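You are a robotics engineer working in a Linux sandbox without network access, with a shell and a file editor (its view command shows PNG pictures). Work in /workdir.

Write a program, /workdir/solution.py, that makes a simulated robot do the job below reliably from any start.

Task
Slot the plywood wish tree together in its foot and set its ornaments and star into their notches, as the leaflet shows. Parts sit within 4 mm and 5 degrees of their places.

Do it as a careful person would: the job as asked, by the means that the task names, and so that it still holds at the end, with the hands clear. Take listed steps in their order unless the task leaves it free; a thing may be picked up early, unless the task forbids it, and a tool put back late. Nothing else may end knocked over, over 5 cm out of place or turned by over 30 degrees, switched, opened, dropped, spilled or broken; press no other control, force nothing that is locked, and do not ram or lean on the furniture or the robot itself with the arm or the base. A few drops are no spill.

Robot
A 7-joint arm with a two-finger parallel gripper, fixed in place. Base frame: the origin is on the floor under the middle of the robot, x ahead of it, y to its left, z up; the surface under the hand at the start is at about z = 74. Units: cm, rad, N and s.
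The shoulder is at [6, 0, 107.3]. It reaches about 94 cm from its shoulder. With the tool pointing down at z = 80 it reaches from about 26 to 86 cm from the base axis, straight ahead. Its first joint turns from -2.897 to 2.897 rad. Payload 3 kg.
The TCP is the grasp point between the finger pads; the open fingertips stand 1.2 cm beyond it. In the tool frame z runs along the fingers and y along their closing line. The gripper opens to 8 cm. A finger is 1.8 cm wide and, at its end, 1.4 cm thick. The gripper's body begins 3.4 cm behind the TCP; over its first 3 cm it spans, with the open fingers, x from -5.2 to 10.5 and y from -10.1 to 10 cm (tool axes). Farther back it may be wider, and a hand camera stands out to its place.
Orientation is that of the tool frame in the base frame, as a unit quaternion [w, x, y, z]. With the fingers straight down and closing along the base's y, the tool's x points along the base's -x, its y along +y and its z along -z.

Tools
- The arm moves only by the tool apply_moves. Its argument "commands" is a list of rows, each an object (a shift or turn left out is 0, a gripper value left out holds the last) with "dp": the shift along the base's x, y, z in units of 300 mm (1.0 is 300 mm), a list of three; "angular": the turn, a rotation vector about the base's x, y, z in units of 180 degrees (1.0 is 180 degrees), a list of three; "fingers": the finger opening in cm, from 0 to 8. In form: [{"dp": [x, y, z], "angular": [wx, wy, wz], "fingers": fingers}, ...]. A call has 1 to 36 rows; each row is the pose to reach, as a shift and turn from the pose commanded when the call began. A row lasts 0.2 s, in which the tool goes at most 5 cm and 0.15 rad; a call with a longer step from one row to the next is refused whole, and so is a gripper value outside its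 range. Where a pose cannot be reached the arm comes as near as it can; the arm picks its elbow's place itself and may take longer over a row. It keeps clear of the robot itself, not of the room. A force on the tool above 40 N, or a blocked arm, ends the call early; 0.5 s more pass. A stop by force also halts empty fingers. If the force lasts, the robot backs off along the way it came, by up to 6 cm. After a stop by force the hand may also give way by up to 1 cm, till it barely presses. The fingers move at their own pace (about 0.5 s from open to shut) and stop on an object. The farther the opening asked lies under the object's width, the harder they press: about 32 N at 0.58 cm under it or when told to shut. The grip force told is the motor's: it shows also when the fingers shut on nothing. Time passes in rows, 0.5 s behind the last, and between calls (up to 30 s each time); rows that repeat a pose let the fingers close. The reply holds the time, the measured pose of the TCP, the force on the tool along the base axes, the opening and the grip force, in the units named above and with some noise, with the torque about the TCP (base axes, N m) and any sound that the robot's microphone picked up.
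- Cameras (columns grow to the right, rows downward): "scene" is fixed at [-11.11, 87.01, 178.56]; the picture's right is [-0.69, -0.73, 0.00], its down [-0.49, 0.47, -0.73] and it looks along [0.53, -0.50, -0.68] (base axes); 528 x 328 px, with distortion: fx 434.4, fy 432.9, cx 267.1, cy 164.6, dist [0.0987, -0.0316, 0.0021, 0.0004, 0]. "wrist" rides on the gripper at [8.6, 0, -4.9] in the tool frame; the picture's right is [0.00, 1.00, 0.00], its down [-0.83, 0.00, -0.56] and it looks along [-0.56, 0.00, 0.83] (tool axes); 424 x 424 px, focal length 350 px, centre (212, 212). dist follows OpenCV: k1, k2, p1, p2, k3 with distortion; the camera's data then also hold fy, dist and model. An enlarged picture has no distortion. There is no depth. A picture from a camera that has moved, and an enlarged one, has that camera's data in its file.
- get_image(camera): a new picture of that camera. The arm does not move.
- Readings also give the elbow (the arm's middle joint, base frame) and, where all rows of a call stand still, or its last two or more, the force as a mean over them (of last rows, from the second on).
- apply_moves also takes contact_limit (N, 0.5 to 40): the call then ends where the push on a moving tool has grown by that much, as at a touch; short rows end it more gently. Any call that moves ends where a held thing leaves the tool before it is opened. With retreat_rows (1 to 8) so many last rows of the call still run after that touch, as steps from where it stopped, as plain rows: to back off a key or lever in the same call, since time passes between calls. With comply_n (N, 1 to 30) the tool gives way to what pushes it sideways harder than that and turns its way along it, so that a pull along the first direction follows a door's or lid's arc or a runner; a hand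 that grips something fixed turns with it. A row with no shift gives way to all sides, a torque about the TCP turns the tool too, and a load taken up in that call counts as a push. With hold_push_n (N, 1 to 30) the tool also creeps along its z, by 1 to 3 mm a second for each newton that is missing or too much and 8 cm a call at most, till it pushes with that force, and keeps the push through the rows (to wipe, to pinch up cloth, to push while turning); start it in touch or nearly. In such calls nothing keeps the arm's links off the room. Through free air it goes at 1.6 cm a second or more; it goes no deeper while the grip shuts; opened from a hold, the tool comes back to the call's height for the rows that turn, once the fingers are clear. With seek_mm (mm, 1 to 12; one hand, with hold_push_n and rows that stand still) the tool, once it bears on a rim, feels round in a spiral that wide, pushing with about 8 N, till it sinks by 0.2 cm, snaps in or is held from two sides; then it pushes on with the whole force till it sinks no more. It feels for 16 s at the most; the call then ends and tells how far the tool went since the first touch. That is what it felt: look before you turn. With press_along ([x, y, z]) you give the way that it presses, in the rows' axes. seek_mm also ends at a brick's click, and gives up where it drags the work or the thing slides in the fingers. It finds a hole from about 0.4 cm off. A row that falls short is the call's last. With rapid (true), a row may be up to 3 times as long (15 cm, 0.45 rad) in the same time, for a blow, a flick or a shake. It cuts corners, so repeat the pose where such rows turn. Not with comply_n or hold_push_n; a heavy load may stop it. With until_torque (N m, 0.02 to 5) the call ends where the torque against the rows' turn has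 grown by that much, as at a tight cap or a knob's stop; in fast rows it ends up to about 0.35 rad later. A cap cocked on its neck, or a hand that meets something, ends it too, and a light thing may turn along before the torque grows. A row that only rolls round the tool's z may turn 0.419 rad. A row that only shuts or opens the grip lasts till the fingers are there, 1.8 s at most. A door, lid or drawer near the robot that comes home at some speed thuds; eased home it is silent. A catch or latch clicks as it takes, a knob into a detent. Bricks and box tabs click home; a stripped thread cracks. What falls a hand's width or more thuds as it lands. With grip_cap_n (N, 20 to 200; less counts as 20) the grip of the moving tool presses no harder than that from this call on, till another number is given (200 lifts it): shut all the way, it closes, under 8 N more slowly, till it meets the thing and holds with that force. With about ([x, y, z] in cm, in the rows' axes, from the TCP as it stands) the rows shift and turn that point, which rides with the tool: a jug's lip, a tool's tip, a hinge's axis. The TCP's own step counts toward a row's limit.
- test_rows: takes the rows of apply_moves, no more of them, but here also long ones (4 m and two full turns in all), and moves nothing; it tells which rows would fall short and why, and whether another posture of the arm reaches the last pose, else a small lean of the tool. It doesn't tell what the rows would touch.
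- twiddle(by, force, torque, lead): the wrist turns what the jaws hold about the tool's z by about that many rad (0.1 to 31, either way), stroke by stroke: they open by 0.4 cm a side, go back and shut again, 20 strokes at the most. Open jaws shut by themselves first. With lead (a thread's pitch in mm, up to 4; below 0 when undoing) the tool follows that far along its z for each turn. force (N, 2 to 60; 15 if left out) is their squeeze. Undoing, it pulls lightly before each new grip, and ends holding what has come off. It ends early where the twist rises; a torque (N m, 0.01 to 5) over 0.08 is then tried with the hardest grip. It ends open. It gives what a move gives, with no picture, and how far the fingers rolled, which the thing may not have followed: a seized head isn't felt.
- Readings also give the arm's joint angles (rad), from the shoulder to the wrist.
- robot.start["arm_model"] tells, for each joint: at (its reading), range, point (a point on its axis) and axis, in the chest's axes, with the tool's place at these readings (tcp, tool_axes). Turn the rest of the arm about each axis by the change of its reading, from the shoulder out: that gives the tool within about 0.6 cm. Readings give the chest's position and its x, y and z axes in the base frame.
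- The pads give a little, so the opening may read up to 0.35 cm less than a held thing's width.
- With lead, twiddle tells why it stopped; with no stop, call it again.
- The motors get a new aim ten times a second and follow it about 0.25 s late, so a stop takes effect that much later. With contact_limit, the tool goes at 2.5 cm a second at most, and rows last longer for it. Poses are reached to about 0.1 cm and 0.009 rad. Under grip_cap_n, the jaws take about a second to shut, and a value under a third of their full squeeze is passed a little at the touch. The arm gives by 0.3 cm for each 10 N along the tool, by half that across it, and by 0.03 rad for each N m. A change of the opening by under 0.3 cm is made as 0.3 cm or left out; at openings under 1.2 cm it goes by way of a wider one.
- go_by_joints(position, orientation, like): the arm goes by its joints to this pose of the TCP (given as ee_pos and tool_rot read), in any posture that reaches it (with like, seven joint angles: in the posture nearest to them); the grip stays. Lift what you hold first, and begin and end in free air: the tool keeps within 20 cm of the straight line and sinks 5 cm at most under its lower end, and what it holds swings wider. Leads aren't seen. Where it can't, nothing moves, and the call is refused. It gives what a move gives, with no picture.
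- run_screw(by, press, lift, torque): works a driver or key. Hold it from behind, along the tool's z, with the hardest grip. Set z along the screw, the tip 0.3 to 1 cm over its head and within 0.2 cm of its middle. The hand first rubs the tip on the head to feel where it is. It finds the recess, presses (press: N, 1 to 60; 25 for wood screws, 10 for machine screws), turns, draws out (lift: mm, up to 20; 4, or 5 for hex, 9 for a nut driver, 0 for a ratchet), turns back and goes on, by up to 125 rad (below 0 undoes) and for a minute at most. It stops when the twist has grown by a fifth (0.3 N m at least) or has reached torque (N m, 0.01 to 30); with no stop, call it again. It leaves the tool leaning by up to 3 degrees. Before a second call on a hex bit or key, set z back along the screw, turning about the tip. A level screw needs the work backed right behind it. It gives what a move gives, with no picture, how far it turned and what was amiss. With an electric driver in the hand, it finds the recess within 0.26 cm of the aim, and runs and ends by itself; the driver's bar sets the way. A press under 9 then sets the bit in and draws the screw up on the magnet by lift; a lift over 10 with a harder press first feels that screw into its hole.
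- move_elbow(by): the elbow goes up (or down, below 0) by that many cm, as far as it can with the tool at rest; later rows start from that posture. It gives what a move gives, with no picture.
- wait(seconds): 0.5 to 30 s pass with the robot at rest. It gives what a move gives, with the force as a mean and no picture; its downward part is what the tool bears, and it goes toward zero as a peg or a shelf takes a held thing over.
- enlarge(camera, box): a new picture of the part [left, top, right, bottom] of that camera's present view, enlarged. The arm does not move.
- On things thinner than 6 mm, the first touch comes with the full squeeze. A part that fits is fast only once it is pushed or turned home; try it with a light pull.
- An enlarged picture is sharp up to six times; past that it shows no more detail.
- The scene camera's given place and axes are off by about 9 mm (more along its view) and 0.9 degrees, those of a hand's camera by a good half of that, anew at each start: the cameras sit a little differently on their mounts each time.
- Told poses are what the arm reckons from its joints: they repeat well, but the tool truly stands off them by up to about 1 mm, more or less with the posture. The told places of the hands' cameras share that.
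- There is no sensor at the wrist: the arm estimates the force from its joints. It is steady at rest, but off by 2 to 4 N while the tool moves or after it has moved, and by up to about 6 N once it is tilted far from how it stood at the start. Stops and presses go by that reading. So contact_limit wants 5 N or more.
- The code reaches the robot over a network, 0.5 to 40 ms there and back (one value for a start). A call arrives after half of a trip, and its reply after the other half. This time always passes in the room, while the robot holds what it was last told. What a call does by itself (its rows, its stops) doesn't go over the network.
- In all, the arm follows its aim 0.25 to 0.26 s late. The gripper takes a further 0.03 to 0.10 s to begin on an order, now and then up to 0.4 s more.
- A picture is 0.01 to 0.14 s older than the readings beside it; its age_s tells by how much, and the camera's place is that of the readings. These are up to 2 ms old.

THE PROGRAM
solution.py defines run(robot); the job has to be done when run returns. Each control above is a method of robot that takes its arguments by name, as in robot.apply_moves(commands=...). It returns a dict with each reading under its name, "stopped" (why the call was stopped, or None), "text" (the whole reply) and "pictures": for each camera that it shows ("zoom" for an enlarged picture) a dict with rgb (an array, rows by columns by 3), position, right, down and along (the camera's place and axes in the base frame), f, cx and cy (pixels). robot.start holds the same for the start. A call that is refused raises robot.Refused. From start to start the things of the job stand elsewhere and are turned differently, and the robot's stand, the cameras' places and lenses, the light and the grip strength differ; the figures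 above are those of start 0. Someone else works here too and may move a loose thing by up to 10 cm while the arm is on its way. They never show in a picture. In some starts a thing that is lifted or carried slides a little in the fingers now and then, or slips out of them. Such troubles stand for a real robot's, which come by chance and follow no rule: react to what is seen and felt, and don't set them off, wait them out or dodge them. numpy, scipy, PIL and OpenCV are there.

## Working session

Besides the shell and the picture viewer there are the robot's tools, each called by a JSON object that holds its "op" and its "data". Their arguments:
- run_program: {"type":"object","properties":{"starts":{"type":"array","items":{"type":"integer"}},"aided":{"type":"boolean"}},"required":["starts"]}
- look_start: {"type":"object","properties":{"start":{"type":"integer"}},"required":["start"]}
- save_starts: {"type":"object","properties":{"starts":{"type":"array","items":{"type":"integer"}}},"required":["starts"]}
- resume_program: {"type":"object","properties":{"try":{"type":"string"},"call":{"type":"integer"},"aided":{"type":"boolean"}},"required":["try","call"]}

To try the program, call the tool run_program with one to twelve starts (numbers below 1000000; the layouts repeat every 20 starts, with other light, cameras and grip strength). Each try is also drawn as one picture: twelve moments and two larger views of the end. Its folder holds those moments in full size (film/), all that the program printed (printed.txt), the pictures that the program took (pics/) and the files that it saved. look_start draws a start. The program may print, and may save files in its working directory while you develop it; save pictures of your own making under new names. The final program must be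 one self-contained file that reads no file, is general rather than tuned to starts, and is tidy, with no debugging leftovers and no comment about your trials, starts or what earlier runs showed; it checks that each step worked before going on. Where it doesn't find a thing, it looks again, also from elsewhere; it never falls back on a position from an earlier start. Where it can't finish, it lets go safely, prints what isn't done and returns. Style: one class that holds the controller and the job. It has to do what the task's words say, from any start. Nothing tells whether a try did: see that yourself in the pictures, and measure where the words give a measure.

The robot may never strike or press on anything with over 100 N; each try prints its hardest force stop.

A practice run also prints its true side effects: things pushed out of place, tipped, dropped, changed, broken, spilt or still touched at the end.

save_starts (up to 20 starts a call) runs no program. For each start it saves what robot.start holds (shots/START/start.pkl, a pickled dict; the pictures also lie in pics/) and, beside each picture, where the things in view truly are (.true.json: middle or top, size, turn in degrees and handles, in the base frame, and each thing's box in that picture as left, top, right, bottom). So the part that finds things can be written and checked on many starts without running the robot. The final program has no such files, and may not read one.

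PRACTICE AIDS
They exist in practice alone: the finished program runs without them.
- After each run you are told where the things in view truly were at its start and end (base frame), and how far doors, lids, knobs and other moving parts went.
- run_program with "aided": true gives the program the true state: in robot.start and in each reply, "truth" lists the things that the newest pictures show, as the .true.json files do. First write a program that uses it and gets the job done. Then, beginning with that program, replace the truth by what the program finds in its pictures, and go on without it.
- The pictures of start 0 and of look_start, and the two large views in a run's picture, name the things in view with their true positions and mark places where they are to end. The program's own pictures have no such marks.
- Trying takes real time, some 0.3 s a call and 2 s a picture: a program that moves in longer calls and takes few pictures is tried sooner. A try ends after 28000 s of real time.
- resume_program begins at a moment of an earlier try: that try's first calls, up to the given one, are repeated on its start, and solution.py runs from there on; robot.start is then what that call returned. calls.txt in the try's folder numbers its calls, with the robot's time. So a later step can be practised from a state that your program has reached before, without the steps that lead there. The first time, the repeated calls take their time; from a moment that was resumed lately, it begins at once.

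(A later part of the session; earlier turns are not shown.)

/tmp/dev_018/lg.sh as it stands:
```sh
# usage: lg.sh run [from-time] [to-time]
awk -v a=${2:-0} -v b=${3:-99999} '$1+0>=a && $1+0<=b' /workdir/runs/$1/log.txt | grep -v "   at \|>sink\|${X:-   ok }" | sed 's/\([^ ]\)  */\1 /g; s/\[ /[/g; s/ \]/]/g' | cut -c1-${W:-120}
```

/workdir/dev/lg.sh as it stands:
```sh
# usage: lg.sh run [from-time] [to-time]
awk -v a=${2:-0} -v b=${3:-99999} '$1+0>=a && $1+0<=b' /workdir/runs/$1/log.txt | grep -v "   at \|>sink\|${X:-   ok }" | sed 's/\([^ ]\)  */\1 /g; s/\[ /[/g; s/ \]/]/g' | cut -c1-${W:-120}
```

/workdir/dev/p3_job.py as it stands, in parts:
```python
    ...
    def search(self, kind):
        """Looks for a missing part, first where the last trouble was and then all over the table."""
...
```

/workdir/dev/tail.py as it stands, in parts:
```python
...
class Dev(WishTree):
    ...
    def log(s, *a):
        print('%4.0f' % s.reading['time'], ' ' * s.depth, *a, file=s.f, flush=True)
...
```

View /workdir/runs/020_start104/film.png

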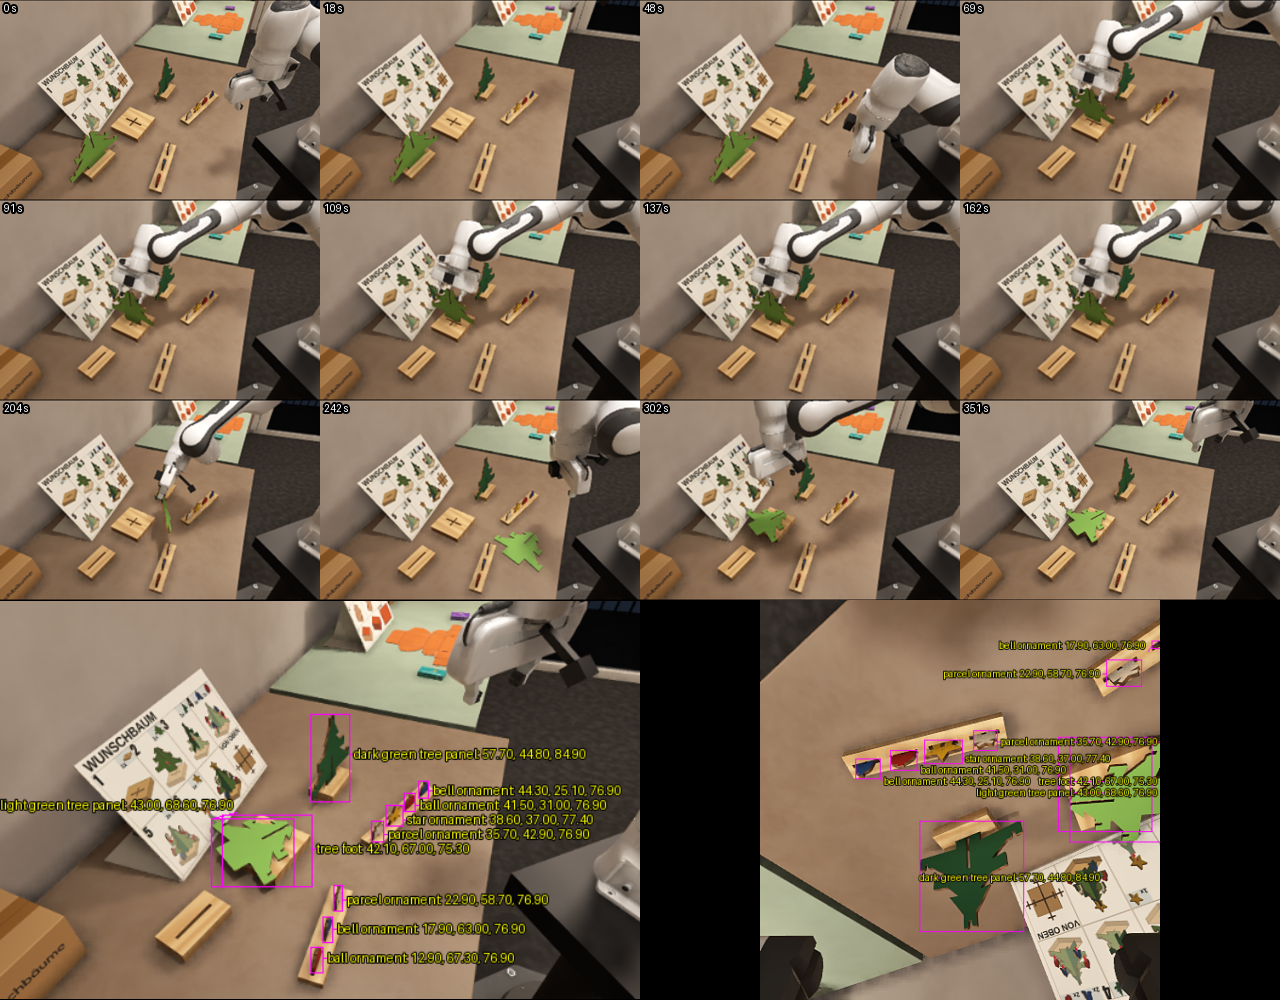

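```bash
cd /workdir; cat dev/vw.py; python3 dev/vw.py x 020_start104:14 020_start104:15 020_start104:16 020_start104:19 020_start104:55 020_start104:56; X=zzz W=200 sh dev/lg.sh 020_start104 48 92; grep "   at " runs/020_start104/log.txt | awk '$1>=249 && $1<=287' | cut -c1-170 | sed 's/  */ /g'
```

```text
import sys,pickle; sys.path.insert(0,'/workdir/dev')
from core import *
np.set_printoptions(precision=2,suppress=True,linewidth=200)
def load(run):
    D=pickle.load(open(f'/workdir/runs/{run}/views.pkl','rb')); return D,WishTree(SimpleNamespace(start=D['start']))
th=new_thing
def setup(D,w,n):
    e=D['views'][n]; w.reading=dict(w.reading,width=e['width']); w.camera_error=e['err']; w.table=e['table']; w.table_tint=e['tint'] if e['tint'] is not None else D['views'][-1]['tint']
    w.things=[th(*t) for t in e['things']]; v=w.make_view(e['pic']); fitted=[]
    for g in e['fits']:
        for k,p in g:
            c=[t for t in w.things if t.kind==k]; t=min(c,key=lambda t:np.linalg.norm((t.pose-p)[:3,3])) if c else th(k,p)
            t.pose=p
            if not any(t is x for x in fitted): fitted.append(t)
    return v,fitted
def draw(w,v,things,sc=1.4):
    im=cv2.resize(v.rgb.astype('u1'),None,fx=sc,fy=sc,interpolation=cv2.INTER_CUBIC)
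    for t in things:
        e=w.find_edges(t,v,0.08) if t.kind in COLOURS else None
        if e is None: continue
        for a,m in zip(w.project(v,e[0]),e[2]): cv2.circle(im,tuple(np.round((a+.5)*sc-.5).astype(int)),1,(0,255,255) if abs(m)<max(1.2,.036*e[3]) else (255,0,255),-1)
    return np.ascontiguousarray(im[...,::-1])
if __name__=='__main__':
    ims=[]
    for a in sys.argv[2:]:
        run,n=a.split(':') if ':' in a else (sys.argv[1],a); D,w=load(run); v,f=setup(D,w,int(n)); im=draw(w,v,f or w.things,1.2 if len(sys.argv)<6 else 0.95); cv2.putText(im,a,(3,14),0,.5,(0,255,255),1); ims.append(im)
    H=max(i.shape[0] for i in ims); W=max(i.shape[1] for i in ims); ims=[cv2.copyMakeBorder(i,0,H-i.shape[0],0,W-i.shape[1],0) for i in ims]
    n=min(4,len(ims))
    while len(ims)%n: ims.append(ims[0]*0)
    cv2.imwrite('/workdir/dev/m.png',np.vstack([np.hstack(ims[k:k+n]) for k in range(0,len(ims),n)]))
  48 detect short_rack v11 0.76 [17.88 63.01 74.73]
  48 fit parcel v12 0.95 [22.85 58.65 74.61] d0.07 r2.3
  48 fit bell v12 0.93 [17.89 62.99 74.59] d0.07 r2.1
  48 fit ball v12 0.94 [12.91 67.24 74.66] d0.08 r2.3
  48 >pick light w7.5/36 
  52 fit light v13 0.98 [29.03 85.19 74.7] d0.43 r0.3
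  60 ok light v14 0.96 [29.08 85.21 77.16] d0.11 r0.3
  60 >insert light
  69 ok light v15 0.98 [42.34 67.15 78.] d0.01 r0.2
  69 fit foot v15 0.00 [42.14 67.03 75.19] d0.00 r0.0
  69 >enter light 2.90 0.00
  69 ok light v17 0.98 [42.34 67.15 78.] d0.00 r0.0
  69 fit foot v17 0.00 [42.14 67.03 75.19] d0.00 r0.0
  75 <sink x 0.04 z 0.00 yaw 0.004 h 1.67 aim [0. 0.]
  77 ok light v19 0.98 [42.35 67.15 77.67] d0.02 r0.1
  77 fit foot v19 0.00 [42.08 66.98 75.14] d0.09 r0.2
  83 <sink x 0.00 z -0.03 yaw -0.002 h 1.65 aim [0. -0.04]
  85 ok light v21 0.97 [42.34 67.08 77.71] d0.00 r0.0
  85 fit foot v21 0.00 [42.14 67.03 75.19] d0.00 r0.0
  91 <sink x 0.02 z -0.03 yaw -0.002 h 1.69 aim [0. 0.04]
 249 at [ 15.49 40.66 101.93] e [0.06 0.03 0.05] [-2 0 -1] F [0.6, -0.9, 0.9] w 8.0 q [ 0.26 -0.42 0.99 2.41 0.45 1.21 0.14] 
 259 at [23.82 37.1 78.58] e [0.02 0.08 0.02] [ 4 -4 3] F [-0.2, -0.4, -0.5] w 8.0 q [0.04 0.55 0.95 2.54 1.92 0.2 0.11] 
 260 at [23.56 37.68 77.8 ] e [0.04 0.02 0. ] [ 2 -5 4] F [-0.2, -2.1, -1.0] w 8.0 
 262 at [23.16 38.74 76.37] e [ 0.09 0.02 -0.05] [ 1 -4 2] F [-0.1, -2.3, -1.4] w 8.0 
 264 at [22.82 39.25 75.5 ] e [ 0.14 -0.17 0.3 ] [1 2 4] F [2.3, -5.4, 10.8] w 7.98 
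 265 at [22.72 39.51 75.52] e [ 0.04 0.09 -0.04] [2 4 4] F [0.7, -1.1, -0.7] w 8.0 
 266 at [22.72 39.5 75.51] e [ 0.04 0.08 -0.05] [2 4 1] F [0.9, -1.3, -0.8] w 7.49 
 268 at [22.7 39.4 78.04] e [ 0.02 -0.02 -0.02] [2 2 0] F [0.4, -1.6, -2.9] w 7.49 q [0.12 0.6 0.92 2.48 2. 0.17 0.05] 
 281 at [43.05 66.15 92.1 ] e [ 0.04 0.04 -0.05] [ 0 1 -5] F [-1.3, -0.5, -0.9] w 7.47 q [ 0.23 1.07 1.01 1.49 -0.25 0.74 -1.22] 
 286 at [42.91 66.27 92.44] e [ 0.23 -0.16 -0.53] [338 231 -10] F [0.6, -1.5, -0.4] w 0.0 q [ 0.4 0.97 0.85 1.37 -0.36 0.92 -1.06] stopped in row 5: the held thi
```

View /workdir/dev/m.png

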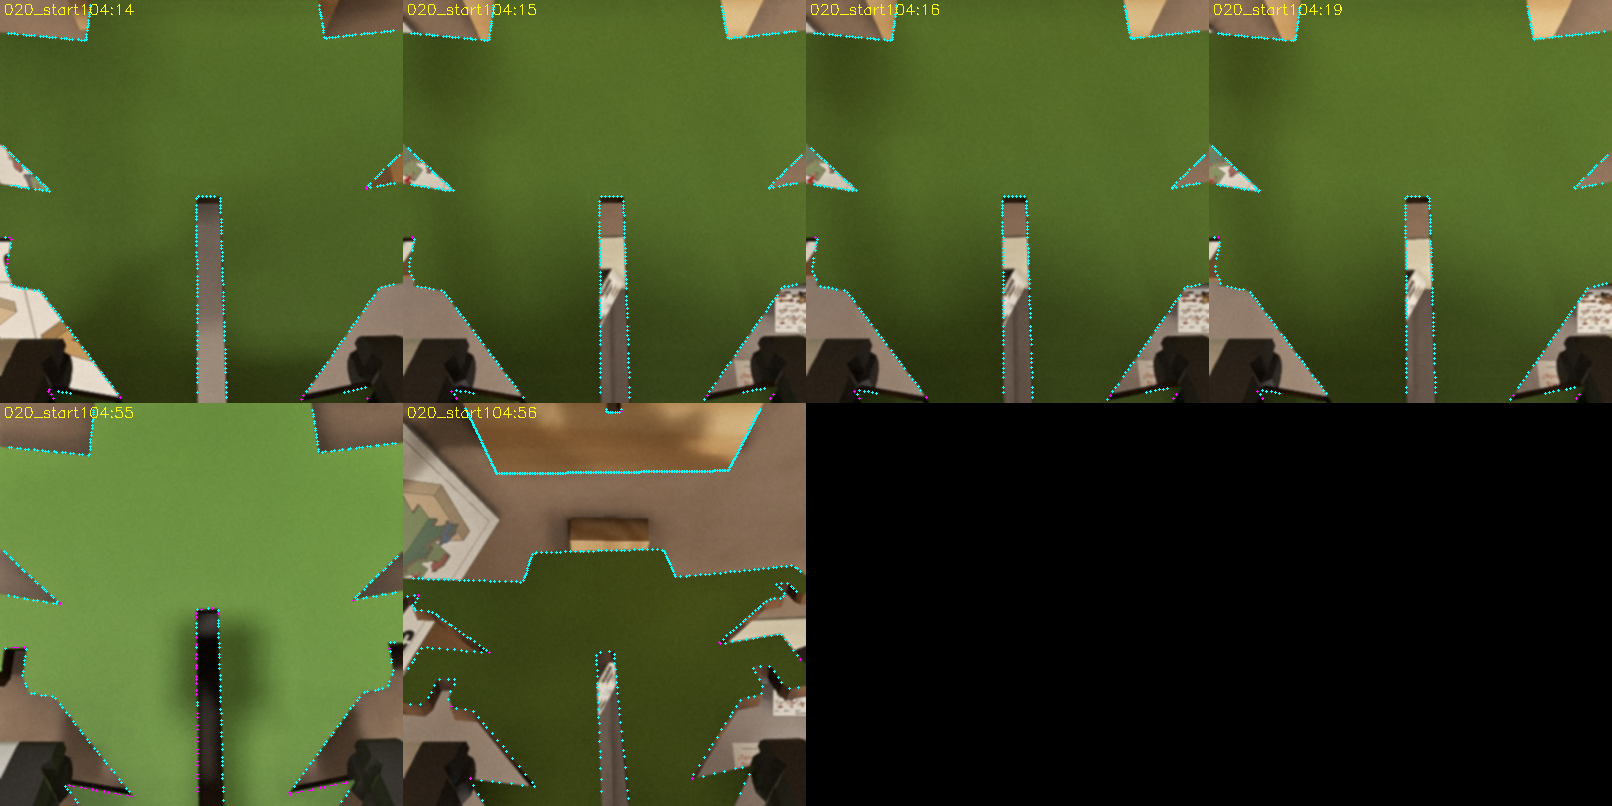

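```bash
cd /workdir; W=140 sh dev/lg.sh 020_start113 | sed -n '/>pick bell/,$p' | head -130 | grep -v "fit foot+"
```

```text
 266 >pick bell w0.8/18 
 279 !! pick the bell slipped out of the fingers
 279 >search 
 285 fit holder v61 1.00 [68.54 49.81 75.18] d0.27 r0.3
 296 fit holder v63 1.00 [68.45 49.93 75.36] d0.27 r0.2
 296 fit short_rack+ v63 0.93 [55.62 44.47 74.8] d0.30 r0.5
 296 detect bell v63 0.45 [54.41 43.06 79.53]
 296 >examine bell
 303 detect bell v64 0.99 [55.59 44.31 74.74]
 303 detect bell v65 0.96 [55.59 44.43 74.87]
 303 fit bell v64 0.18 [54.54 43.22 78.87] d0.70 r6.2
 303 >pick bell w0.8/18 
 326 >insert bell
 335 !! insert the bell slipped out of the fingers
 335 >find_tree
 348 >check_seat light
 351 >check_seat dark
 357 >search 
 357 >search_seat bell
 364 fit bell v74 0.98 [77.74 12.69 78.17] d1.51 r0.4
 364 fit bell v74 0.00 [77.83 12.55 81.07] d0.00 r0.0
 364 >pick bell w0.8/18 
 369 fit bell v75 0.99 [41.94 1.9 74.57] d0.30 r1.3
 377 >insert bell
 391 >enter bell 3.50 0.00
 407 <sink x 0.00 z -0.03 yaw -0.005 h 0.07 aim [0. 0.]
 407 <enter 0.06
 412 >check_seat bell
 415 >pick ball w1.0/18 
 428 >insert ball
 435 fit ball v86 0.96 [65.36 15.76 81.87] d0.25 r0.2
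 435 >enter ball 3.50 0.00
 451 <sink x 0.03 z 0.00 yaw -0.003 h 0.07 aim [0. 0.]
 451 <enter 0.03
 456 >check_seat ball
 460 >turn_tree -1.83 
 494 <turn_tree 1.0
 494 >pick ball w1.0/18 
 502 fit ball v95 0.99 [45.06 7.71 74.6] d0.30 r0.6
 510 >insert ball
 516 >enter ball 3.50 0.00
 532 <sink x 0.01 z -0.03 yaw -0.003 h 0.11 aim [0. 0.]
 532 <enter 0.1
 537 >check_seat ball
 541 >check_seat light
 548 >check_seat dark
 555 >check_seat bell
 561 >check_seat bell
 566 >check_seat ball
 570 >pick parcel w3.4/18 
 582 fit parcel v115 0.31 [50.97 19.72 77.33] d0.54 r2.6
 582 fit parcel v115 0.54 [50.73 19.16 77.25] d0.05 r2.6
 582 >insert parcel
 582 !! insert the parcel cannot be set in as it is held
 582 >put_down
 582 >insert parcel
 597 fit parcel v117 0.92 [50.9 19.26 78.11] d0.13 r13.5
 597 >enter parcel 2.90 0.00
 608 <sink x 0.04 z 0.02 yaw 0.003 h 0.82 aim [0. 0.]
 621 <sink x -0.06 z -0.05 yaw 0.003 h 0.83 aim [0. -0.02]
 634 <sink x -0.02 z 0.01 yaw 0.003 h 0.82 aim [0. -0.02]
 647 <sink x -0.04 z -0.01 yaw 0.002 h 0.84 aim [0. 0.06]
 660 <sink x -0.03 z -0.03 yaw 0.002 h 0.82 aim [0. 0.1]
 673 <sink x -0.02 z 0.02 yaw 0.003 h 0.81 aim [0. -0.04]
 689 <sink x -0.01 z 0.01 yaw 0.003 h 0.01 aim [0. -0.1]
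 689 fit parcel v125 0.99 [51.26 19.17 74.71] d0.08 r2.4
 689 <enter -0.01
 693 >find_tree
 707 >check_seat light
 712 >check_seat dark
 718 >check_seat bell
 724 >check_seat bell
 728 >check_seat ball
 733 >check_seat ball
 746 >pick parcel w3.4/18 
 765 fit parcel v141 0.55 [53.64 37.98 77.27] d0.16 r12.0
 765 fit parcel v141 0.55 [53.78 37.91 77.27] d0.13 r1.4
 765 >insert parcel
 765 !! insert the parcel cannot be set in as it is held
 765 >put_down
 765 >insert parcel
 768 fit parcel v143 0.75 [54.75 37.8 78.13] d0.17 r11.9
 768 >enter parcel 2.90 0.00
 780 <sink x -0.01 z 0.04 yaw -0.001 h 1.11 aim [0. 0.]
 782 fit parcel v146 0.90 [54.01 38.05 77.19] d0.28 r3.4
 795 <sink x 0.03 z -0.00 yaw -0.005 h -0.03 aim [0. -0.02]
 795 fit parcel v147 0.86 [54.26 37.95 74.8] d0.05 r3.0
 795 <enter 0.04
 800 >find_tree
 810 >check_seat light
 814 >check_seat dark
 821 >check_seat bell
 827 >check_seat bell
 831 >check_seat ball
 835 >check_seat ball
 848 >pick parcel w3.4/18 
 864 >insert parcel
 879 >enter parcel 3.50 0.00
 895 <sink x -0.00 z -0.03 yaw -0.001 h 0.11 aim [0. 0.]
 895 <enter 0.13
 900 >check_seat parcel
 904 >pick parcel w3.4/25 
 916 fit parcel v172 0.58 [54.2 37.89 77.3] d0.14 r1.6
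 916 fit parcel v172 0.44 [53.99 37.94 77.29] d0.07 r3.3
 916 >insert parcel
 930 fit parcel v174 0.90 [75.33 14.79 87.81] d0.11 r2.2
 930 >enter parcel 3.50 0.00
 947 <sink x 0.04 z -0.02 yaw -0.005 h 0.04 aim [0. 0.]
 947 <enter 0.06
 951 >check_seat parcel
 955 fit parcel v180 1.00 [75.35 14.89 84.04] d0.30 r0.5
 955 >pick star w5.7/10 
 965 fit star v181 0.98 [47.98 13.18 74.83] d0.42 r0.8
 973 fit star v182 0.99 [48.13 13.18 77.35] d0.07 r3.6
 973 >insert star
 979 >enter star 4.00 0.00
 997 <sink x -0.00 z -0.05 yaw 0.002 h 0.07 aim [0. 0.]
 997 <enter 0.08
1002 >check_seat star
```

```bash
cd /workdir; for r in 113 118; do grep -B7 "slipped" runs/020_start$r/log.txt | sed 's/  */ /g' | cut -c1-200; done
```

```text
 271 at [54.16 44.96 83.67] e [-0.03 0.01 0. ] [ 5 -2 -1] F [-0.2, -0.6, 0.6] w 2.16 q [ 0.14 0.78 0.73 1.82 -1.09 0.84 1.74] 
 271 ok bell v60 1.00 [55.68 44.42 74.73] d0.14 r1.7
 272 at [54.47 44.77 82.7 ] e [-0.04 0.08 -0.02] [ 3 -1 -3] F [-1.3, -0.7, -0.8] w 2.16 
 274 at [55.01 44.6 81.01] e [-0.02 0.03 0.01] [ 3 -1 -3] F [-1.0, -0.5, 0.8] w 2.16 
 275 at [55.41 44.53 79.91] e [0.01 0.07 0.05] [ 3 -1 -3] F [-0.4, 1.3, -0.3] w 2.16 
 277 at [55.41 44.53 80.02] e [0.01 0.07 0.16] [ 3 -1 -3] F [-0.9, 0.4, 2.5] w 0.7 
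 279 at [55.38 44.5 82.35] e [-0.02 0.04 -0.01] [ 2 0 -3] F [-0.8, 0.7, 0.5] w 0.0 q [ 0.15 0.8 0.69 1.8 -1.12 0.8 1.72] stopped in row 8: the held thing left the tool; the commanded pose is now the m
 279 !! pick the bell slipped out of the fingers
--
 321 at [56.21 44.28 80.89] e [ 0.01 -0.01 -0.05] [ 2 0 -2] F [0.9, -0.7, 1.5] w 2.21 
 322 at [55.83 44.39 79.76] e [-0.01 0.01 -0.03] [ 2 0 -2] F [0.9, -0.6, 1.6] w 2.21 
 324 at [55.88 44.37 79.94] e [ 0.04 -0.01 0.15] [ 2 0 -2] F [0.8, -0.6, 5.9] w 0.7 
 326 at [55.8 44.35 82.25] e [-0.04 -0.03 -0.04] [ 2 0 -2] F [0.8, -0.3, 1.1] w 0.7 q [-0.1 1.19 1.07 1.5 -0.79 1.2 -1.85] 
 326 ok bell v67 0.95 [55.43 44.43 76.98] d0.15 r1.0
 326 >insert bell
 335 at [77.89 12.15 87.52] e [-0.05 0.07 0.3 ] [-2 0 -2] F [-0.7, -0.8, 2.0] w 0.0 q [-0.51 1.19 1.03 1.21 -0.65 1.27 -1.7 ] stopped in row 14: the held thing left the tool; the commanded pose is now
 335 !! insert the bell slipped out of the fingers
 322 at [47.84 38.68 80.88] e [ 0.03 -0.02 -0.04] [-1 5 -4] F [0.2, 0.3, 2.0] w 2.22 
 324 at [48.08 38.59 79.75] e [-0.01 0.03 -0.02] [-1 5 -4] F [0.3, 1.8, 0.6] w 2.22 
 325 at [48.05 38.59 79.85] e [-0.04 0.03 0.08] [ 4 0 -3] F [0.5, 1.2, 2.2] w 0.67 
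 328 at [48.13 38.53 82.23] e [ 0.04 -0.03 -0.04] [ 4 0 -3] F [0.2, 0.8, -0.1] w 0.67 q [ 1.8 0.82 -0.96 2.16 0.74 0.52 0.84] 
 328 ok bell v62 0.96 [48.49 38.42 77.03] d0.06 r0.5
 328 >insert bell
 330 at [48.89 36.79 88.89] e [-12.32 26.61 1.64] [ -10 23 -895] F [0.0, 2.2, 0.9] w 0.0 q [ 1.91 0.69 -1.13 2.22 0.63 0.59 0.79] stopped in row 6: the held thing left the tool; the commanded pose is 
 330 !! insert the bell slipped out of the fingers
```

```bash
cd /workdir; cat > dev/slips.py <<'E'
import sys,re,glob
for f in sorted(sum((glob.glob(f'/workdir/runs/{p}*/log.txt') for p in sys.argv[1:]),[])):
    out=[];cur=None;n=0
    for l in open(f):
        t=l.split()
        if len(t)<2: continue
        if t[1]=='>pick': cur=t[2]; n+=1; grip=t[3] if len(t)>3 else ''; t0=float(t[0]); seen=0
        if t[1]=='>check_seat': cur=None
        if cur and t[1] in('fit','ok') and t[2]==cur:
            seen+=1
            m=re.search(r'd([\d.]+) r([\d.]+)',l)
            if seen>2 and (float(m[1])>0.25 or float(m[2])>3): out.append(f'[{n}:{cur}{grip} +{float(t[0])-t0:.0f}s q{t[4]} d{m[1]} r{m[2]}]')
        if 'slipped' in l: out.append(f'[{n}:{cur}{grip} +{float(t[0])-t0:.0f}s SLIP]')
    print(f.split('/')[-2],' '.join(out))
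E
python3 dev/slips.py 017 018 019 020
```

```text
017_start16 [5:bellw0.8/18 +47s q0.95 d0.27 r0.5]
017_start3 
017_start5 [3:bellw3.1/30 +34s q0.23 d0.86 r23.5] [3:bellw3.1/30 +34s q0.87 d0.47 r4.8] [3:bellw3.1/30 +34s q0.87 d0.49 r13.2] [3:bellw3.1/30 +34s q0.87 d0.50 r11.6] [3:bellw3.1/30 +34s q0.87 d0.37 r21.7] [3:bellw3.1/30 +34s q0.87 d0.40 r25.0] [3:bellw3.1/30 +34s q0.88 d0.42 r24.1] [3:bellw3.1/30 +34s q0.87 d0.67 r12.5] [3:bellw3.1/30 +34s q0.88 d0.69 r17.4] [3:bellw3.1/30 +34s q0.87 d0.68 r16.4] [3:bellw3.1/30 +34s q0.87 d0.50 r4.8] [3:bellw3.1/30 +34s q0.87 d0.51 r13.2] [3:bellw3.1/30 +34s q0.87 d0.49 r11.6] [3:bellw3.1/30 +34s q0.87 d0.43 r21.7] [3:bellw3.1/30 +34s q0.87 d0.45 r25.0] [3:bellw3.1/30 +34s q0.88 d0.43 r24.1] [3:bellw3.1/30 +34s q0.87 d0.59 r12.5] [3:bellw3.1/30 +34s q0.88 d0.61 r17.4] [3:bellw3.1/30 +34s q0.87 d0.58 r16.4] [3:bellw3.1/30 +34s q0.88 d1.25 r13.1] [3:bellw3.1/30 +34s q0.89 d1.23 r21.3] [3:bellw3.1/30 +34s q0.88 d1.24 r24.8] [3:bellw3.1/30 +34s q0.88 d1.22 r23.9] [3:bellw3.1/30 +34s q0.87 d1.24 r12.5] [3:bellw3.1/30 +34s q0.88 d1.24 r17.4] [3:bellw3.1/30 +34s q0.88 d1.22 r16.4]
018_start16 
018_start3 
018_start5 
019_start100 
019_start101 [3:bellw3.1/30 +47s q0.33 d1.05 r36.1]
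019_start102 
019_start103 [3:bellw3.1/30 +17s SLIP] [5:bellw0.8/18 +54s q0.95 d0.12 r3.7] [7:bellw3.0/50 +53s q0.00 d2.04 r6.8] [7:bellw3.0/50 +67s q0.97 d1.30 r7.6] [7:bellw3.0/50 +67s q0.44 d0.37 r6.4] [11:bellw3.0/50 +38s q0.38 d0.21 r8.5] [11:bellw3.0/50 +38s q0.98 d1.22 r4.7]
019_start104 
019_start105 [3:bellw3.1/30 +21s SLIP]
019_start106 [7:parcelw3.4/18 +13s q0.61 d0.12 r16.4] [7:parcelw3.4/18 +13s q0.60 d0.11 r16.4]
019_start107 
019_start108 [1:lightw7.5/20 +18s q0.99 d0.31 r2.6] [4:bellw3.1/30 +16s SLIP] [4:bellw3.1/30 +30s q0.28 d0.65 r1.5] [4:bellw3.1/30 +30s q0.41 d1.03 r5.0] [6:ballw4.2/36 +74s q0.79 d0.10 r6.1] [9:parcelw3.4/25 +17s q0.60 d0.04 r3.6] [9:parcelw3.4/25 +23s SLIP] [14:parcelw3.4/50 +63s q0.99 d0.51 r1.0] [15:parcelw3.4/50 +62s q0.98 d0.64 r1.4] [15:parcelw3.4/50 +62s q0.24 d0.85 r6.9] [16:parcelw3.4/50 +63s q0.98 d0.57 r1.2] [16:parcelw3.4/50 +63s q0.00 d3.22 r7.9]
019_start109 
019_start110 [3:bellw3.1/30 +18s SLIP]
019_start111 
020_start101 
020_start104 [2:lightw7.5/50 +32s q0.26 d0.74 r5.7] [2:lightw7.5/50 +37s SLIP]
020_start106 [4:ballw4.2/36 +51s q0.80 d0.01 r3.7]
020_start109 [5:ballw4.2/36 +70s q1.00 d0.37 r1.9]
020_start112 
020_start113 [3:bellw0.8/18 +13s SLIP] [4:bellw0.8/18 +32s SLIP] [8:parcelw3.4/18 +27s q0.92 d0.13 r13.5] [9:parcelw3.4/18 +22s q0.75 d0.17 r11.9] [9:parcelw3.4/18 +36s q0.90 d0.28 r3.4] [11:parcelw3.4/25 +12s q0.44 d0.07 r3.3]
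020_start114 
020_start115 
020_start116 [1:lightw7.5/10 +23s q0.95 d0.67 r8.2] [6:ballw1.0/18 +44s q0.97 d0.29 r4.4] [9:starw5.7/10 +23s q0.99 d0.13 r7.4]
020_start117 
020_start118 [5:bellw0.8/18 +15s SLIP] [5:bellw0.8/18 +37s q0.97 d0.75 r3.5] [7:bellw4.5/90 +72s q0.92 d1.55 r5.0] [7:bellw4.5/90 +72s q0.92 d0.28 r2.4] [7:bellw4.5/90 +72s q0.92 d0.33 r2.5]
020_start119 
```

```bash
cd /workdir; python3 dev/vw.py x 020_start113:60 020_start113:66 020_start113:67 020_start118:62 020_start113:76 020_start113:115 020_start113:117 020_start113:141
```

```text
(no output)
```

View /workdir/dev/m.png

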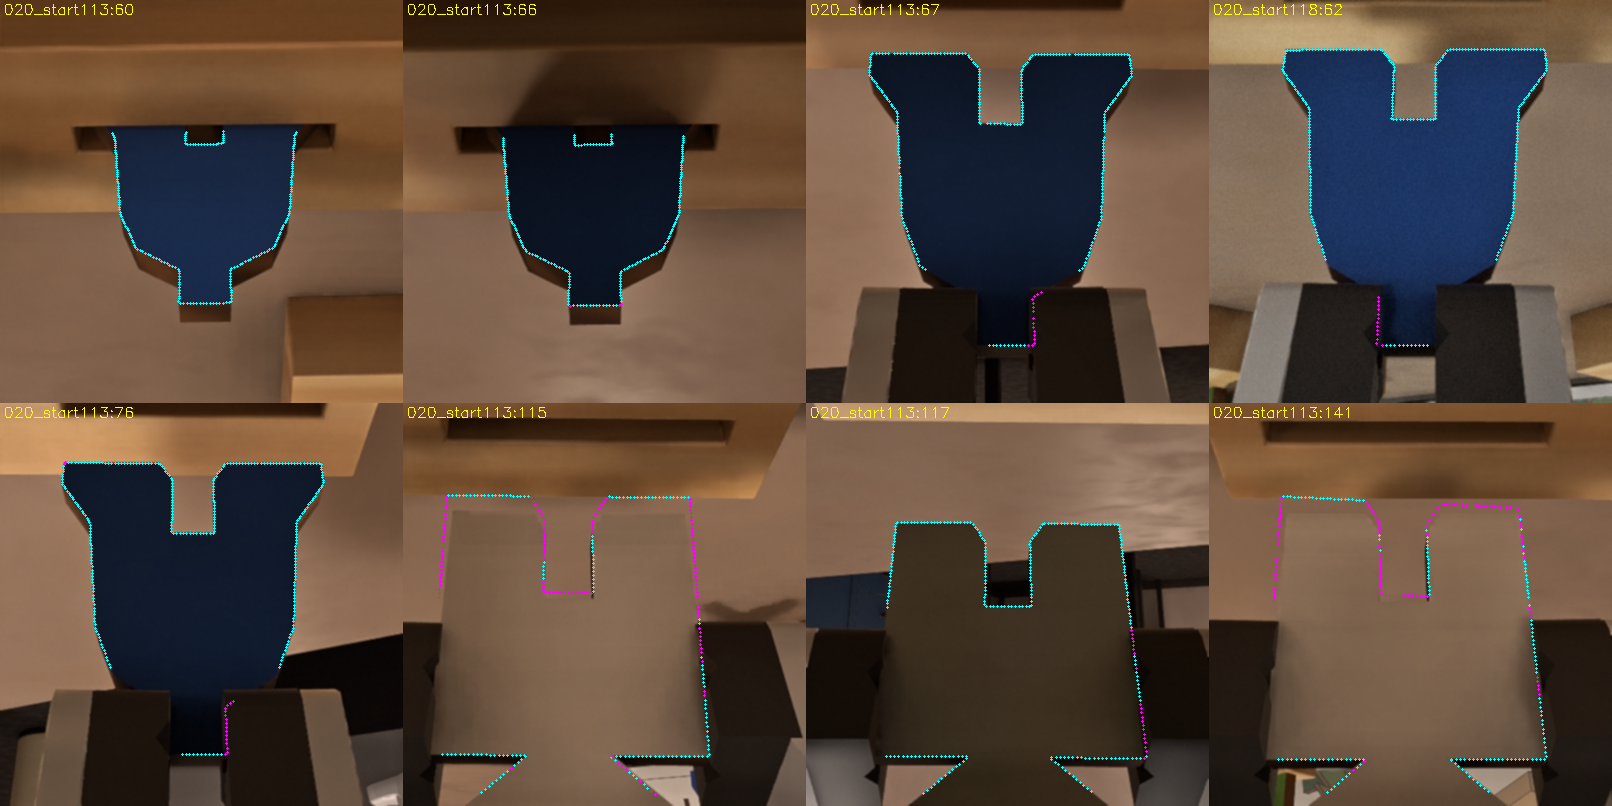

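```bash
cd /workdir; W=140 sh dev/lg.sh 020_start117 | grep -v "fit foot\|sink" | head -60; echo ------; W=160 sh dev/lg.sh 020_start118 330 | grep -v "fit foot+" | head -90
```

```text
   0 >survey
   7 detect foot v1 0.98 [68.59 28.82 76.09]
  16 detect leaflet v2 0.91 [85.79 32.86 87.82]
  16 detect light v3 0.66 [63.73 50.61 75.09]
  16 detect dark v2 0.74 [68.43 -0.39 74.25]
  16 detect dark v4 0.79 [68.99 -0.02 74.56]
  16 >calibrate foot
  38 >solve_camera foot 
  38 <solve_camera 0.61
  38 <calibrate 1.0
  38 fit leaflet v2 0.89 [86.53 33.19 87.41] d0.91 r2.4
  38 fit light v2 0.66 [63.98 50.9 75.3] d0.43 r1.0
  38 >examine light
  46 detect light v10 0.88 [64.63 51.04 74.9]
  46 detect light v11 0.86 [64.63 51.13 74.89]
  46 fit light v10 0.86 [64.66 51.07 74.84] d0.87 r0.3
  46 fit dark v2 0.77 [68.86 -0.33 74.81] d0.38 r1.4
  46 detect long_rack v2 1.00 [43.93 46.58 75.69]
  46 >read_rack long_rack
  52 detect long_rack v12 0.55 [44.57 40.13 75.12]
  52 detect short_rack v12 0.76 [44.56 43.52 74.86]
  52 >pick light w7.5/10 
  65 >insert light
  68 >enter light 2.90 0.00
  91 <enter 0.02
  95 >check_seat light
  98 >pick dark w2.2/-0 
 110 >insert dark
 117 >enter dark 17.90 15.90
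 126 <enter 15.99
 132 >enter dark 8.70 6.70
 140 <enter 6.77
 143 >enter dark 2.90 0.00
 184 <enter -0.07
 189 >check_seat dark
 193 >search 
 198 fit holder v44 1.00 [64.53 50.86 75.54] d0.36 r0.1
 208 fit holder v46 1.00 [64.56 50.99 75.52] d0.36 r0.0
 212 fit holder v47 1.00 [64.1 50.79 75.82] d0.59 r0.2
 212 fit holder v47 0.99 [68.39 -0.2 75.52] d0.55 r0.3
 215 fit holder v48 0.96 [63.83 50.8 75.88] d0.28 r0.1
 242 TEST would fall short: row 15, 16, 17, 18 (row 15: joint 2 at its end (1 is at the shoulder); short by 1.0 cm and 0.035 rad; another po
 242 TEST would fall short: row 15, 16, 17 (row 15: joint 2 at its end (1 is at the shoulder); short by 1.0 cm and 0.035 rad; another postur
 242 TEST would fall short: row 15, 16, 17 (row 15: joint 2 at its end (1 is at the shoulder); short by 1.0 cm and 0.035 rad; another postur
 242 TEST would fall short: row 15, 16, 17 (row 15: joint 2 at its end (1 is at the shoulder); short by 1.0 cm and 0.035 rad; another postur
 242 TEST would fall short: row 15, 16, 17 (row 15: joint 2 at its end (1 is at the shoulder); short by 1.0 cm and 0.035 rad; another postur
 242 TEST would fall short: row 15, 16, 17 (row 15: joint 2 at its end (1 is at the shoulder); short by 1.0 cm and 0.035 rad; another postur
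 242 TEST would fall short: row 15, 16, 17 (row 15: joint 2 at its end (1 is at the shoulder); short by 1.0 cm and 0.035 rad; another postur
 242 TEST would fall short: row 15, 16, 17 (row 15: joint 2 at its end (1 is at the shoulder); short by 1.0 cm and 0.035 rad; another postur
 242 TEST would fall short: row 15, 16, 17, 18, 19 (row 15: joint 2 at its end (1 is at the shoulder); short by 1.6 cm and 0.07 rad; another
 242 TEST would fall short: row 15, 16, 17, 18, 19 (row 15: joint 2 at its end (1 is at the shoulder); short by 1.6 cm and 0.07 rad; another
 242 >unwind 
 254 !! search a bell is not to be found
 254 >search 
 263 fit holder v55 1.00 [64.49 50.73 75.58] d0.73 r0.2
 273 fit holder v57 1.00 [64.56 50.99 75.41] d0.44 r0.0
 277 fit holder v58 1.00 [64.2 50.87 75.82] d0.56 r0.2
 281 fit holder v59 0.97 [63.88 50.91 75.92] d0.34 r0.1
 308 TEST would fall short: row 15, 16, 17, 18 (row 15: joint 2 at its end (1 is at the shoulder); short by 1.1 cm and 0.035 rad; another po
 308 TEST would fall short: row 15, 16, 17, 18 (row 15: joint 2 at its end (1 is at the shoulder); short by 1.1 cm and 0.035 rad; another po
------
 330 !! insert the bell slipped out of the fingers
 330 >find_tree
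 339 >search 
 344 fit short_rack+ v65 0.95 [48.2 38.38 75.02] d0.32 r0.4
 344 fit long_rack+ v65 0.70 [50.07 7.98 74.98] d0.30 r0.4
 344 detect bell v65 0.95 [36.89 42.25 75.05]
 344 >examine bell
 352 detect bell v66 0.99 [37.01 42.6 74.38]
 352 detect bell v67 0.98 [36.97 42.58 74.42]
 352 fit bell v66 0.97 [37. 42.6 74.34] d0.75 r3.5
 352 >pick ball w1.0/18 
 358 fit ball v68 0.99 [51.26 44.4 74.7] d0.34 r0.8
 366 >insert ball
 370 >enter ball 3.50 0.00
 386 <sink x 0.04 z 0.05 yaw -0.003 h 0.11 aim [0. 0.]
 386 fit ball v74 0.96 [65.19 22.96 78.25] d0.10 r2.2
 386 <enter 0.05
 391 >check_seat ball
 394 >pick bell w4.5/90 
 427 >put_down
 446 <sink x 0.03 z 0.69 yaw -0.001 h 0.26 aim [13.45 28.55]
 450 >search 
 459 detect bell v79 0.95 [39.18 41.11 75.48]
 459 >examine bell
 466 detect bell v80 0.96 [39.62 41.5 74.43]
 466 detect bell v81 0.98 [39.52 41.57 74.48]
 466 fit bell v80 0.92 [39.64 41.62 74.26] d1.55 r5.0
 466 fit bell v80 0.92 [39.64 41.62 74.26] d0.28 r2.4
 466 fit bell v80 0.92 [39.64 41.62 74.26] d0.33 r2.5
 466 >turn_tree 0.52 
 494 <turn_tree 1.0
 494 >pick bell w0.8/50 
 516 >insert bell
 528 >enter bell 3.50 0.00
 544 <sink x -0.00 z 0.01 yaw -0.001 h 0.08 aim [0. 0.]
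 544 <enter 0.04
 549 >check_seat bell
 549 TEST would fall short: row 4, 5, 6, 7, 8 (row 4: joint 5, 6 at its end (1 is at the shoulder); short by 0.9 cm and 0.052 rad; another posture of the arm re
 549 TEST would fall short: row 5, 6, 7, 8, 9, 10 (row 5: joint 5, 6 at its end (1 is at the shoulder); short by 0.9 cm and 0.052 rad; another posture of the ar
 549 TEST would fall short: row 6, 7, 8, 9, 10, 11 (row 6: joint 5, 6 at its end (1 is at the shoulder); short by 1.3 cm and 0.087 rad; another posture of the a
 549 TEST would fall short: row 6, 7, 8, 9, 10, 11, 12, 13, 14 (row 6: joint 5, 6 at its end (1 is at the shoulder); short by 0.3 cm and 0.017 rad; another post
 549 TEST would fall short: row 5, 6, 7, 8, 9, 10, 11, 12, 13, 14, 15, 16, 17, 18 (row 5: joint 5, 6 at its end (1 is at the shoulder); short by 1.9 cm and 0.01
 549 TEST would fall short: row 5, 6, 7, 8, 9, 10, 11, 12, 13, 14, 15, 16, 17, 18, 19, 20, 21, 22, 23, 24 (row 5: joint 5, 6 at its end (1 is at the shoulder); 
 549 TEST would fall short: row 6, 7, 8, 9, 10, 11, 12, 13, 14, 15, 16, 17, 18, 19, 20, 21, 22, 23, 24, 25, 26, 27, 28 (row 6: joint 5, 6 at its end (1 is at th
 549 TEST would fall short: row 6, 7, 8, 9, 10, 11, 12, 13, 14, 15, 16, 17, 18, 19, 20, 21, 22, 23, 24, 25, 26, 27, 28, 29, 30 (row 6: joint 5, 6 at its end (1 
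 549 TEST would fall short: row 7, 8, 9, 10, 11, 12 (row 7: joint 5, 6 at its end (1 is at the shoulder); short by 0.7 cm and 0.035 rad; another posture of the 
 549 TEST would fall short: row 8, 9, 10, 11, 12, 13 (row 8: joint 5, 6 at its end (1 is at the shoulder); short by 0.9 cm and 0.07 rad; another posture of the 
 549 >unwind 
 551 !! unwind the arm fell short of its pose
 551 >check_seat light
 551 TEST would fall short: row 1, 2, 3, 4, 5 (row 1: joint 5, 6 at its end (1 is at the shoulder); short by 0.6 cm and 0.017 rad; another posture of the arm re
 551 TEST would fall short: row 2, 3, 4, 5, 6, 7 (row 2: joint 5, 6 at its end (1 is at the shoulder); short by 0.6 cm and 0.017 rad; another posture of the arm
 551 TEST would fall short: row 2, 3, 4, 5, 6, 7 (row 2: joint 5, 6 at its end (1 is at the shoulder); short by 0.6 cm and 0.017 rad; another posture of the arm
 551 TEST would fall short: row 2, 3, 4, 5, 6, 7 (row 2: joint 5, 6 at its end (1 is at the shoulder); short by 0.6 cm and 0.017 rad; another posture of the arm
 551 TEST would fall short: row 2, 3, 4, 5, 6, 7, 8, 9, 10 (row 2: joint 5, 6 at its end (1 is at the shoulder); short by 2.8 cm and 0.017 rad; another posture 
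 551 TEST would fall short: row 2, 3, 4, 5, 6, 7, 8, 9, 10, 11, 12, 13, 14 (row 2: joint 5, 6 at its end (1 is at the shoulder); short by 2.9 cm and 0.017 rad; 
 551 TEST would fall short: row 2, 3, 4, 5, 6, 7, 8, 9, 10, 11, 12, 13, 14, 15, 16, 17, 18, 19 (row 2: joint 5, 6 at its end (1 is at the shoulder); short by 2.
 551 TEST would fall short: row 2, 3, 4, 5, 6, 7, 8, 9, 10, 11, 12, 13, 14, 15, 16, 17, 18, 19, 20, 21, 22, 23, 24 (row 2: joint 5, 6 at its end (1 is at the sh
 551 TEST would fall short: row 4, 5, 6, 7, 8, 9 (row 4: joint 5, 6 at its end (1 is at the shoulder); short by 1.1 cm and 0.035 rad; another posture of the arm
 551 TEST would fall short: row 4, 5, 6, 7, 8, 9 (row 4: joint 5, 6 at its end (1 is at the shoulder); short by 1.1 cm and 0.035 rad; another posture of the arm
 551 >unwind 
 553 !! unwind the arm fell short of its pose
 553 >check_seat light
 553 TEST would fall short: row 1, 2, 3, 4, 5 (row 1: joint 5, 6 at its end (1 is at the shoulder); short by 0.6 cm and 0.017 rad; another posture of the arm re
 553 TEST would fall short: row 2, 3, 4, 5, 6, 7 (row 2: joint 5, 6 at its end (1 is at the shoulder); short by 0.6 cm and 0.017 rad; another posture of the arm
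 553 TEST would fall short: row 2, 3, 4, 5, 6, 7 (row 2: joint 5, 6 at its end (1 is at the shoulder); short by 0.6 cm and 0.017 rad; another posture of the arm
 553 TEST would fall short: row 2, 3, 4, 5, 6, 7 (row 2: joint 5, 6 at its end (1 is at the shoulder); short by 0.6 cm and 0.017 rad; another posture of the arm
 553 TEST would fall short: row 1, 2, 3, 4, 5, 6, 7, 8, 9 (row 1: joint 5, 6 at its end (1 is at the shoulder); short by 1.3 cm and 0.017 rad; another posture o
 553 TEST would fall short: row 2, 3, 4, 5, 6, 7, 8, 9, 10, 11, 12, 13, 14 (row 2: joint 5, 6 at its end (1 is at the shoulder); short by 2.8 cm and 0.017 rad; 
 553 TEST would fall short: row 2, 3, 4, 5, 6, 7, 8, 9, 10, 11, 12, 13, 14, 15, 16, 17, 18, 19 (row 2: joint 5, 6 at its end (1 is at the shoulder); short by 2.
 553 TEST would fall short: row 2, 3, 4, 5, 6, 7, 8, 9, 10, 11, 12, 13, 14, 15, 16, 17, 18, 19, 20, 21, 22, 23 (row 2: joint 5, 6 at its end (1 is at the should
 553 TEST would fall short: row 4, 5, 6, 7, 8, 9 (row 4: joint 5, 6 at its end (1 is at the shoulder); short by 1.1 cm and 0.035 rad; another posture of the arm
 553 TEST would fall short: row 4, 5, 6, 7, 8, 9 (row 4: joint 5, 6 at its end (1 is at the shoulder); short by 1.1 cm and 0.035 rad; another posture of the arm
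 553 >unwind 
 555 !! unwind the arm fell short of its pose
 555 >check_seat light
 559 >check_seat dark
 559 TEST would fall short: row 4, 5, 6, 7, 8, 9, 10, 11, 12, 13, 14, 15, 16, 17, 18, 19, 20 (row 4: joint 5, 6, 7 at its end (1 is at the shoulder); short by 0
 559 TEST would fall short: row 5, 6, 7, 8, 9, 10, 11, 12, 13, 14, 15, 16, 17, 18, 19, 20, 21, 22 (row 5: joint 5, 6, 7 at its end (1 is at the shoulder); short
 559 TEST would fall short: row 5, 6, 7, 8, 9, 10, 11, 12, 13, 14, 15, 16, 17, 18, 19, 20, 21, 22 (row 5: joint 5, 6, 7 at its end (1 is at the shoulder); short
 559 TEST would fall short: row 5, 6, 7, 8, 9, 10, 11, 12, 13, 14, 15, 16, 17, 18, 19, 20, 21, 22 (row 5: joint 5, 6, 7 at its end (1 is at the shoulder); short
 559 TEST would fall short: row 1, 2, 3, 4, 5, 6, 7, 8, 9, 10, 11, 12, 13, 14, 15, 16, 17, 18, 19, 20, 21, 22, 23 (row 1: joint 5, 6 at its end (1 is at the sho
 559 TEST would fall short: row 1, 2, 3, 4, 5, 6, 7, 8, 9, 10, 11, 12, 13, 14, 15, 16, 17, 18, 19, 20, 21, 22, 23, 24, 25, 26 (row 1: joint 5, 6 at its end (1 i
 559 TEST would fall short: row 1, 2, 3, 4, 5, 6, 7, 8, 9, 10, 11, 12, 13, 14, 15, 16, 17, 18, 19, 20, 21, 22, 23, 24, 25, 26, 27, 28, 29, 30 (row 1: joint 5, 6
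 559 TEST would fall short: row 1, 2, 3, 4, 5, 6, 7, 8, 9, 10, 11, 12, 13, 14, 15, 16, 17, 18, 19, 20, 21, 22, 23, 24, 25, 26, 27, 28, 29, 30 (row 1: joint 5, 6
 559 TEST would fall short: row 9, 10, 11, 12, 13, 14, 15, 16, 17, 18, 19, 20, 21, 22, 23, 24 (row 9: joint 6, 7 at its end (1 is at the shoulder); short by 1.3
 559 TEST would fall short: row 9, 10, 11, 12, 13, 14, 15, 16, 17, 18, 19, 20, 21, 22, 23, 24 (row 9: joint 6, 7 at its end (1 is at the shoulder); short by 1.3
 559 >unwind 
 562 !! unwind the arm fell short of its pose
 562 >check_seat dark
```

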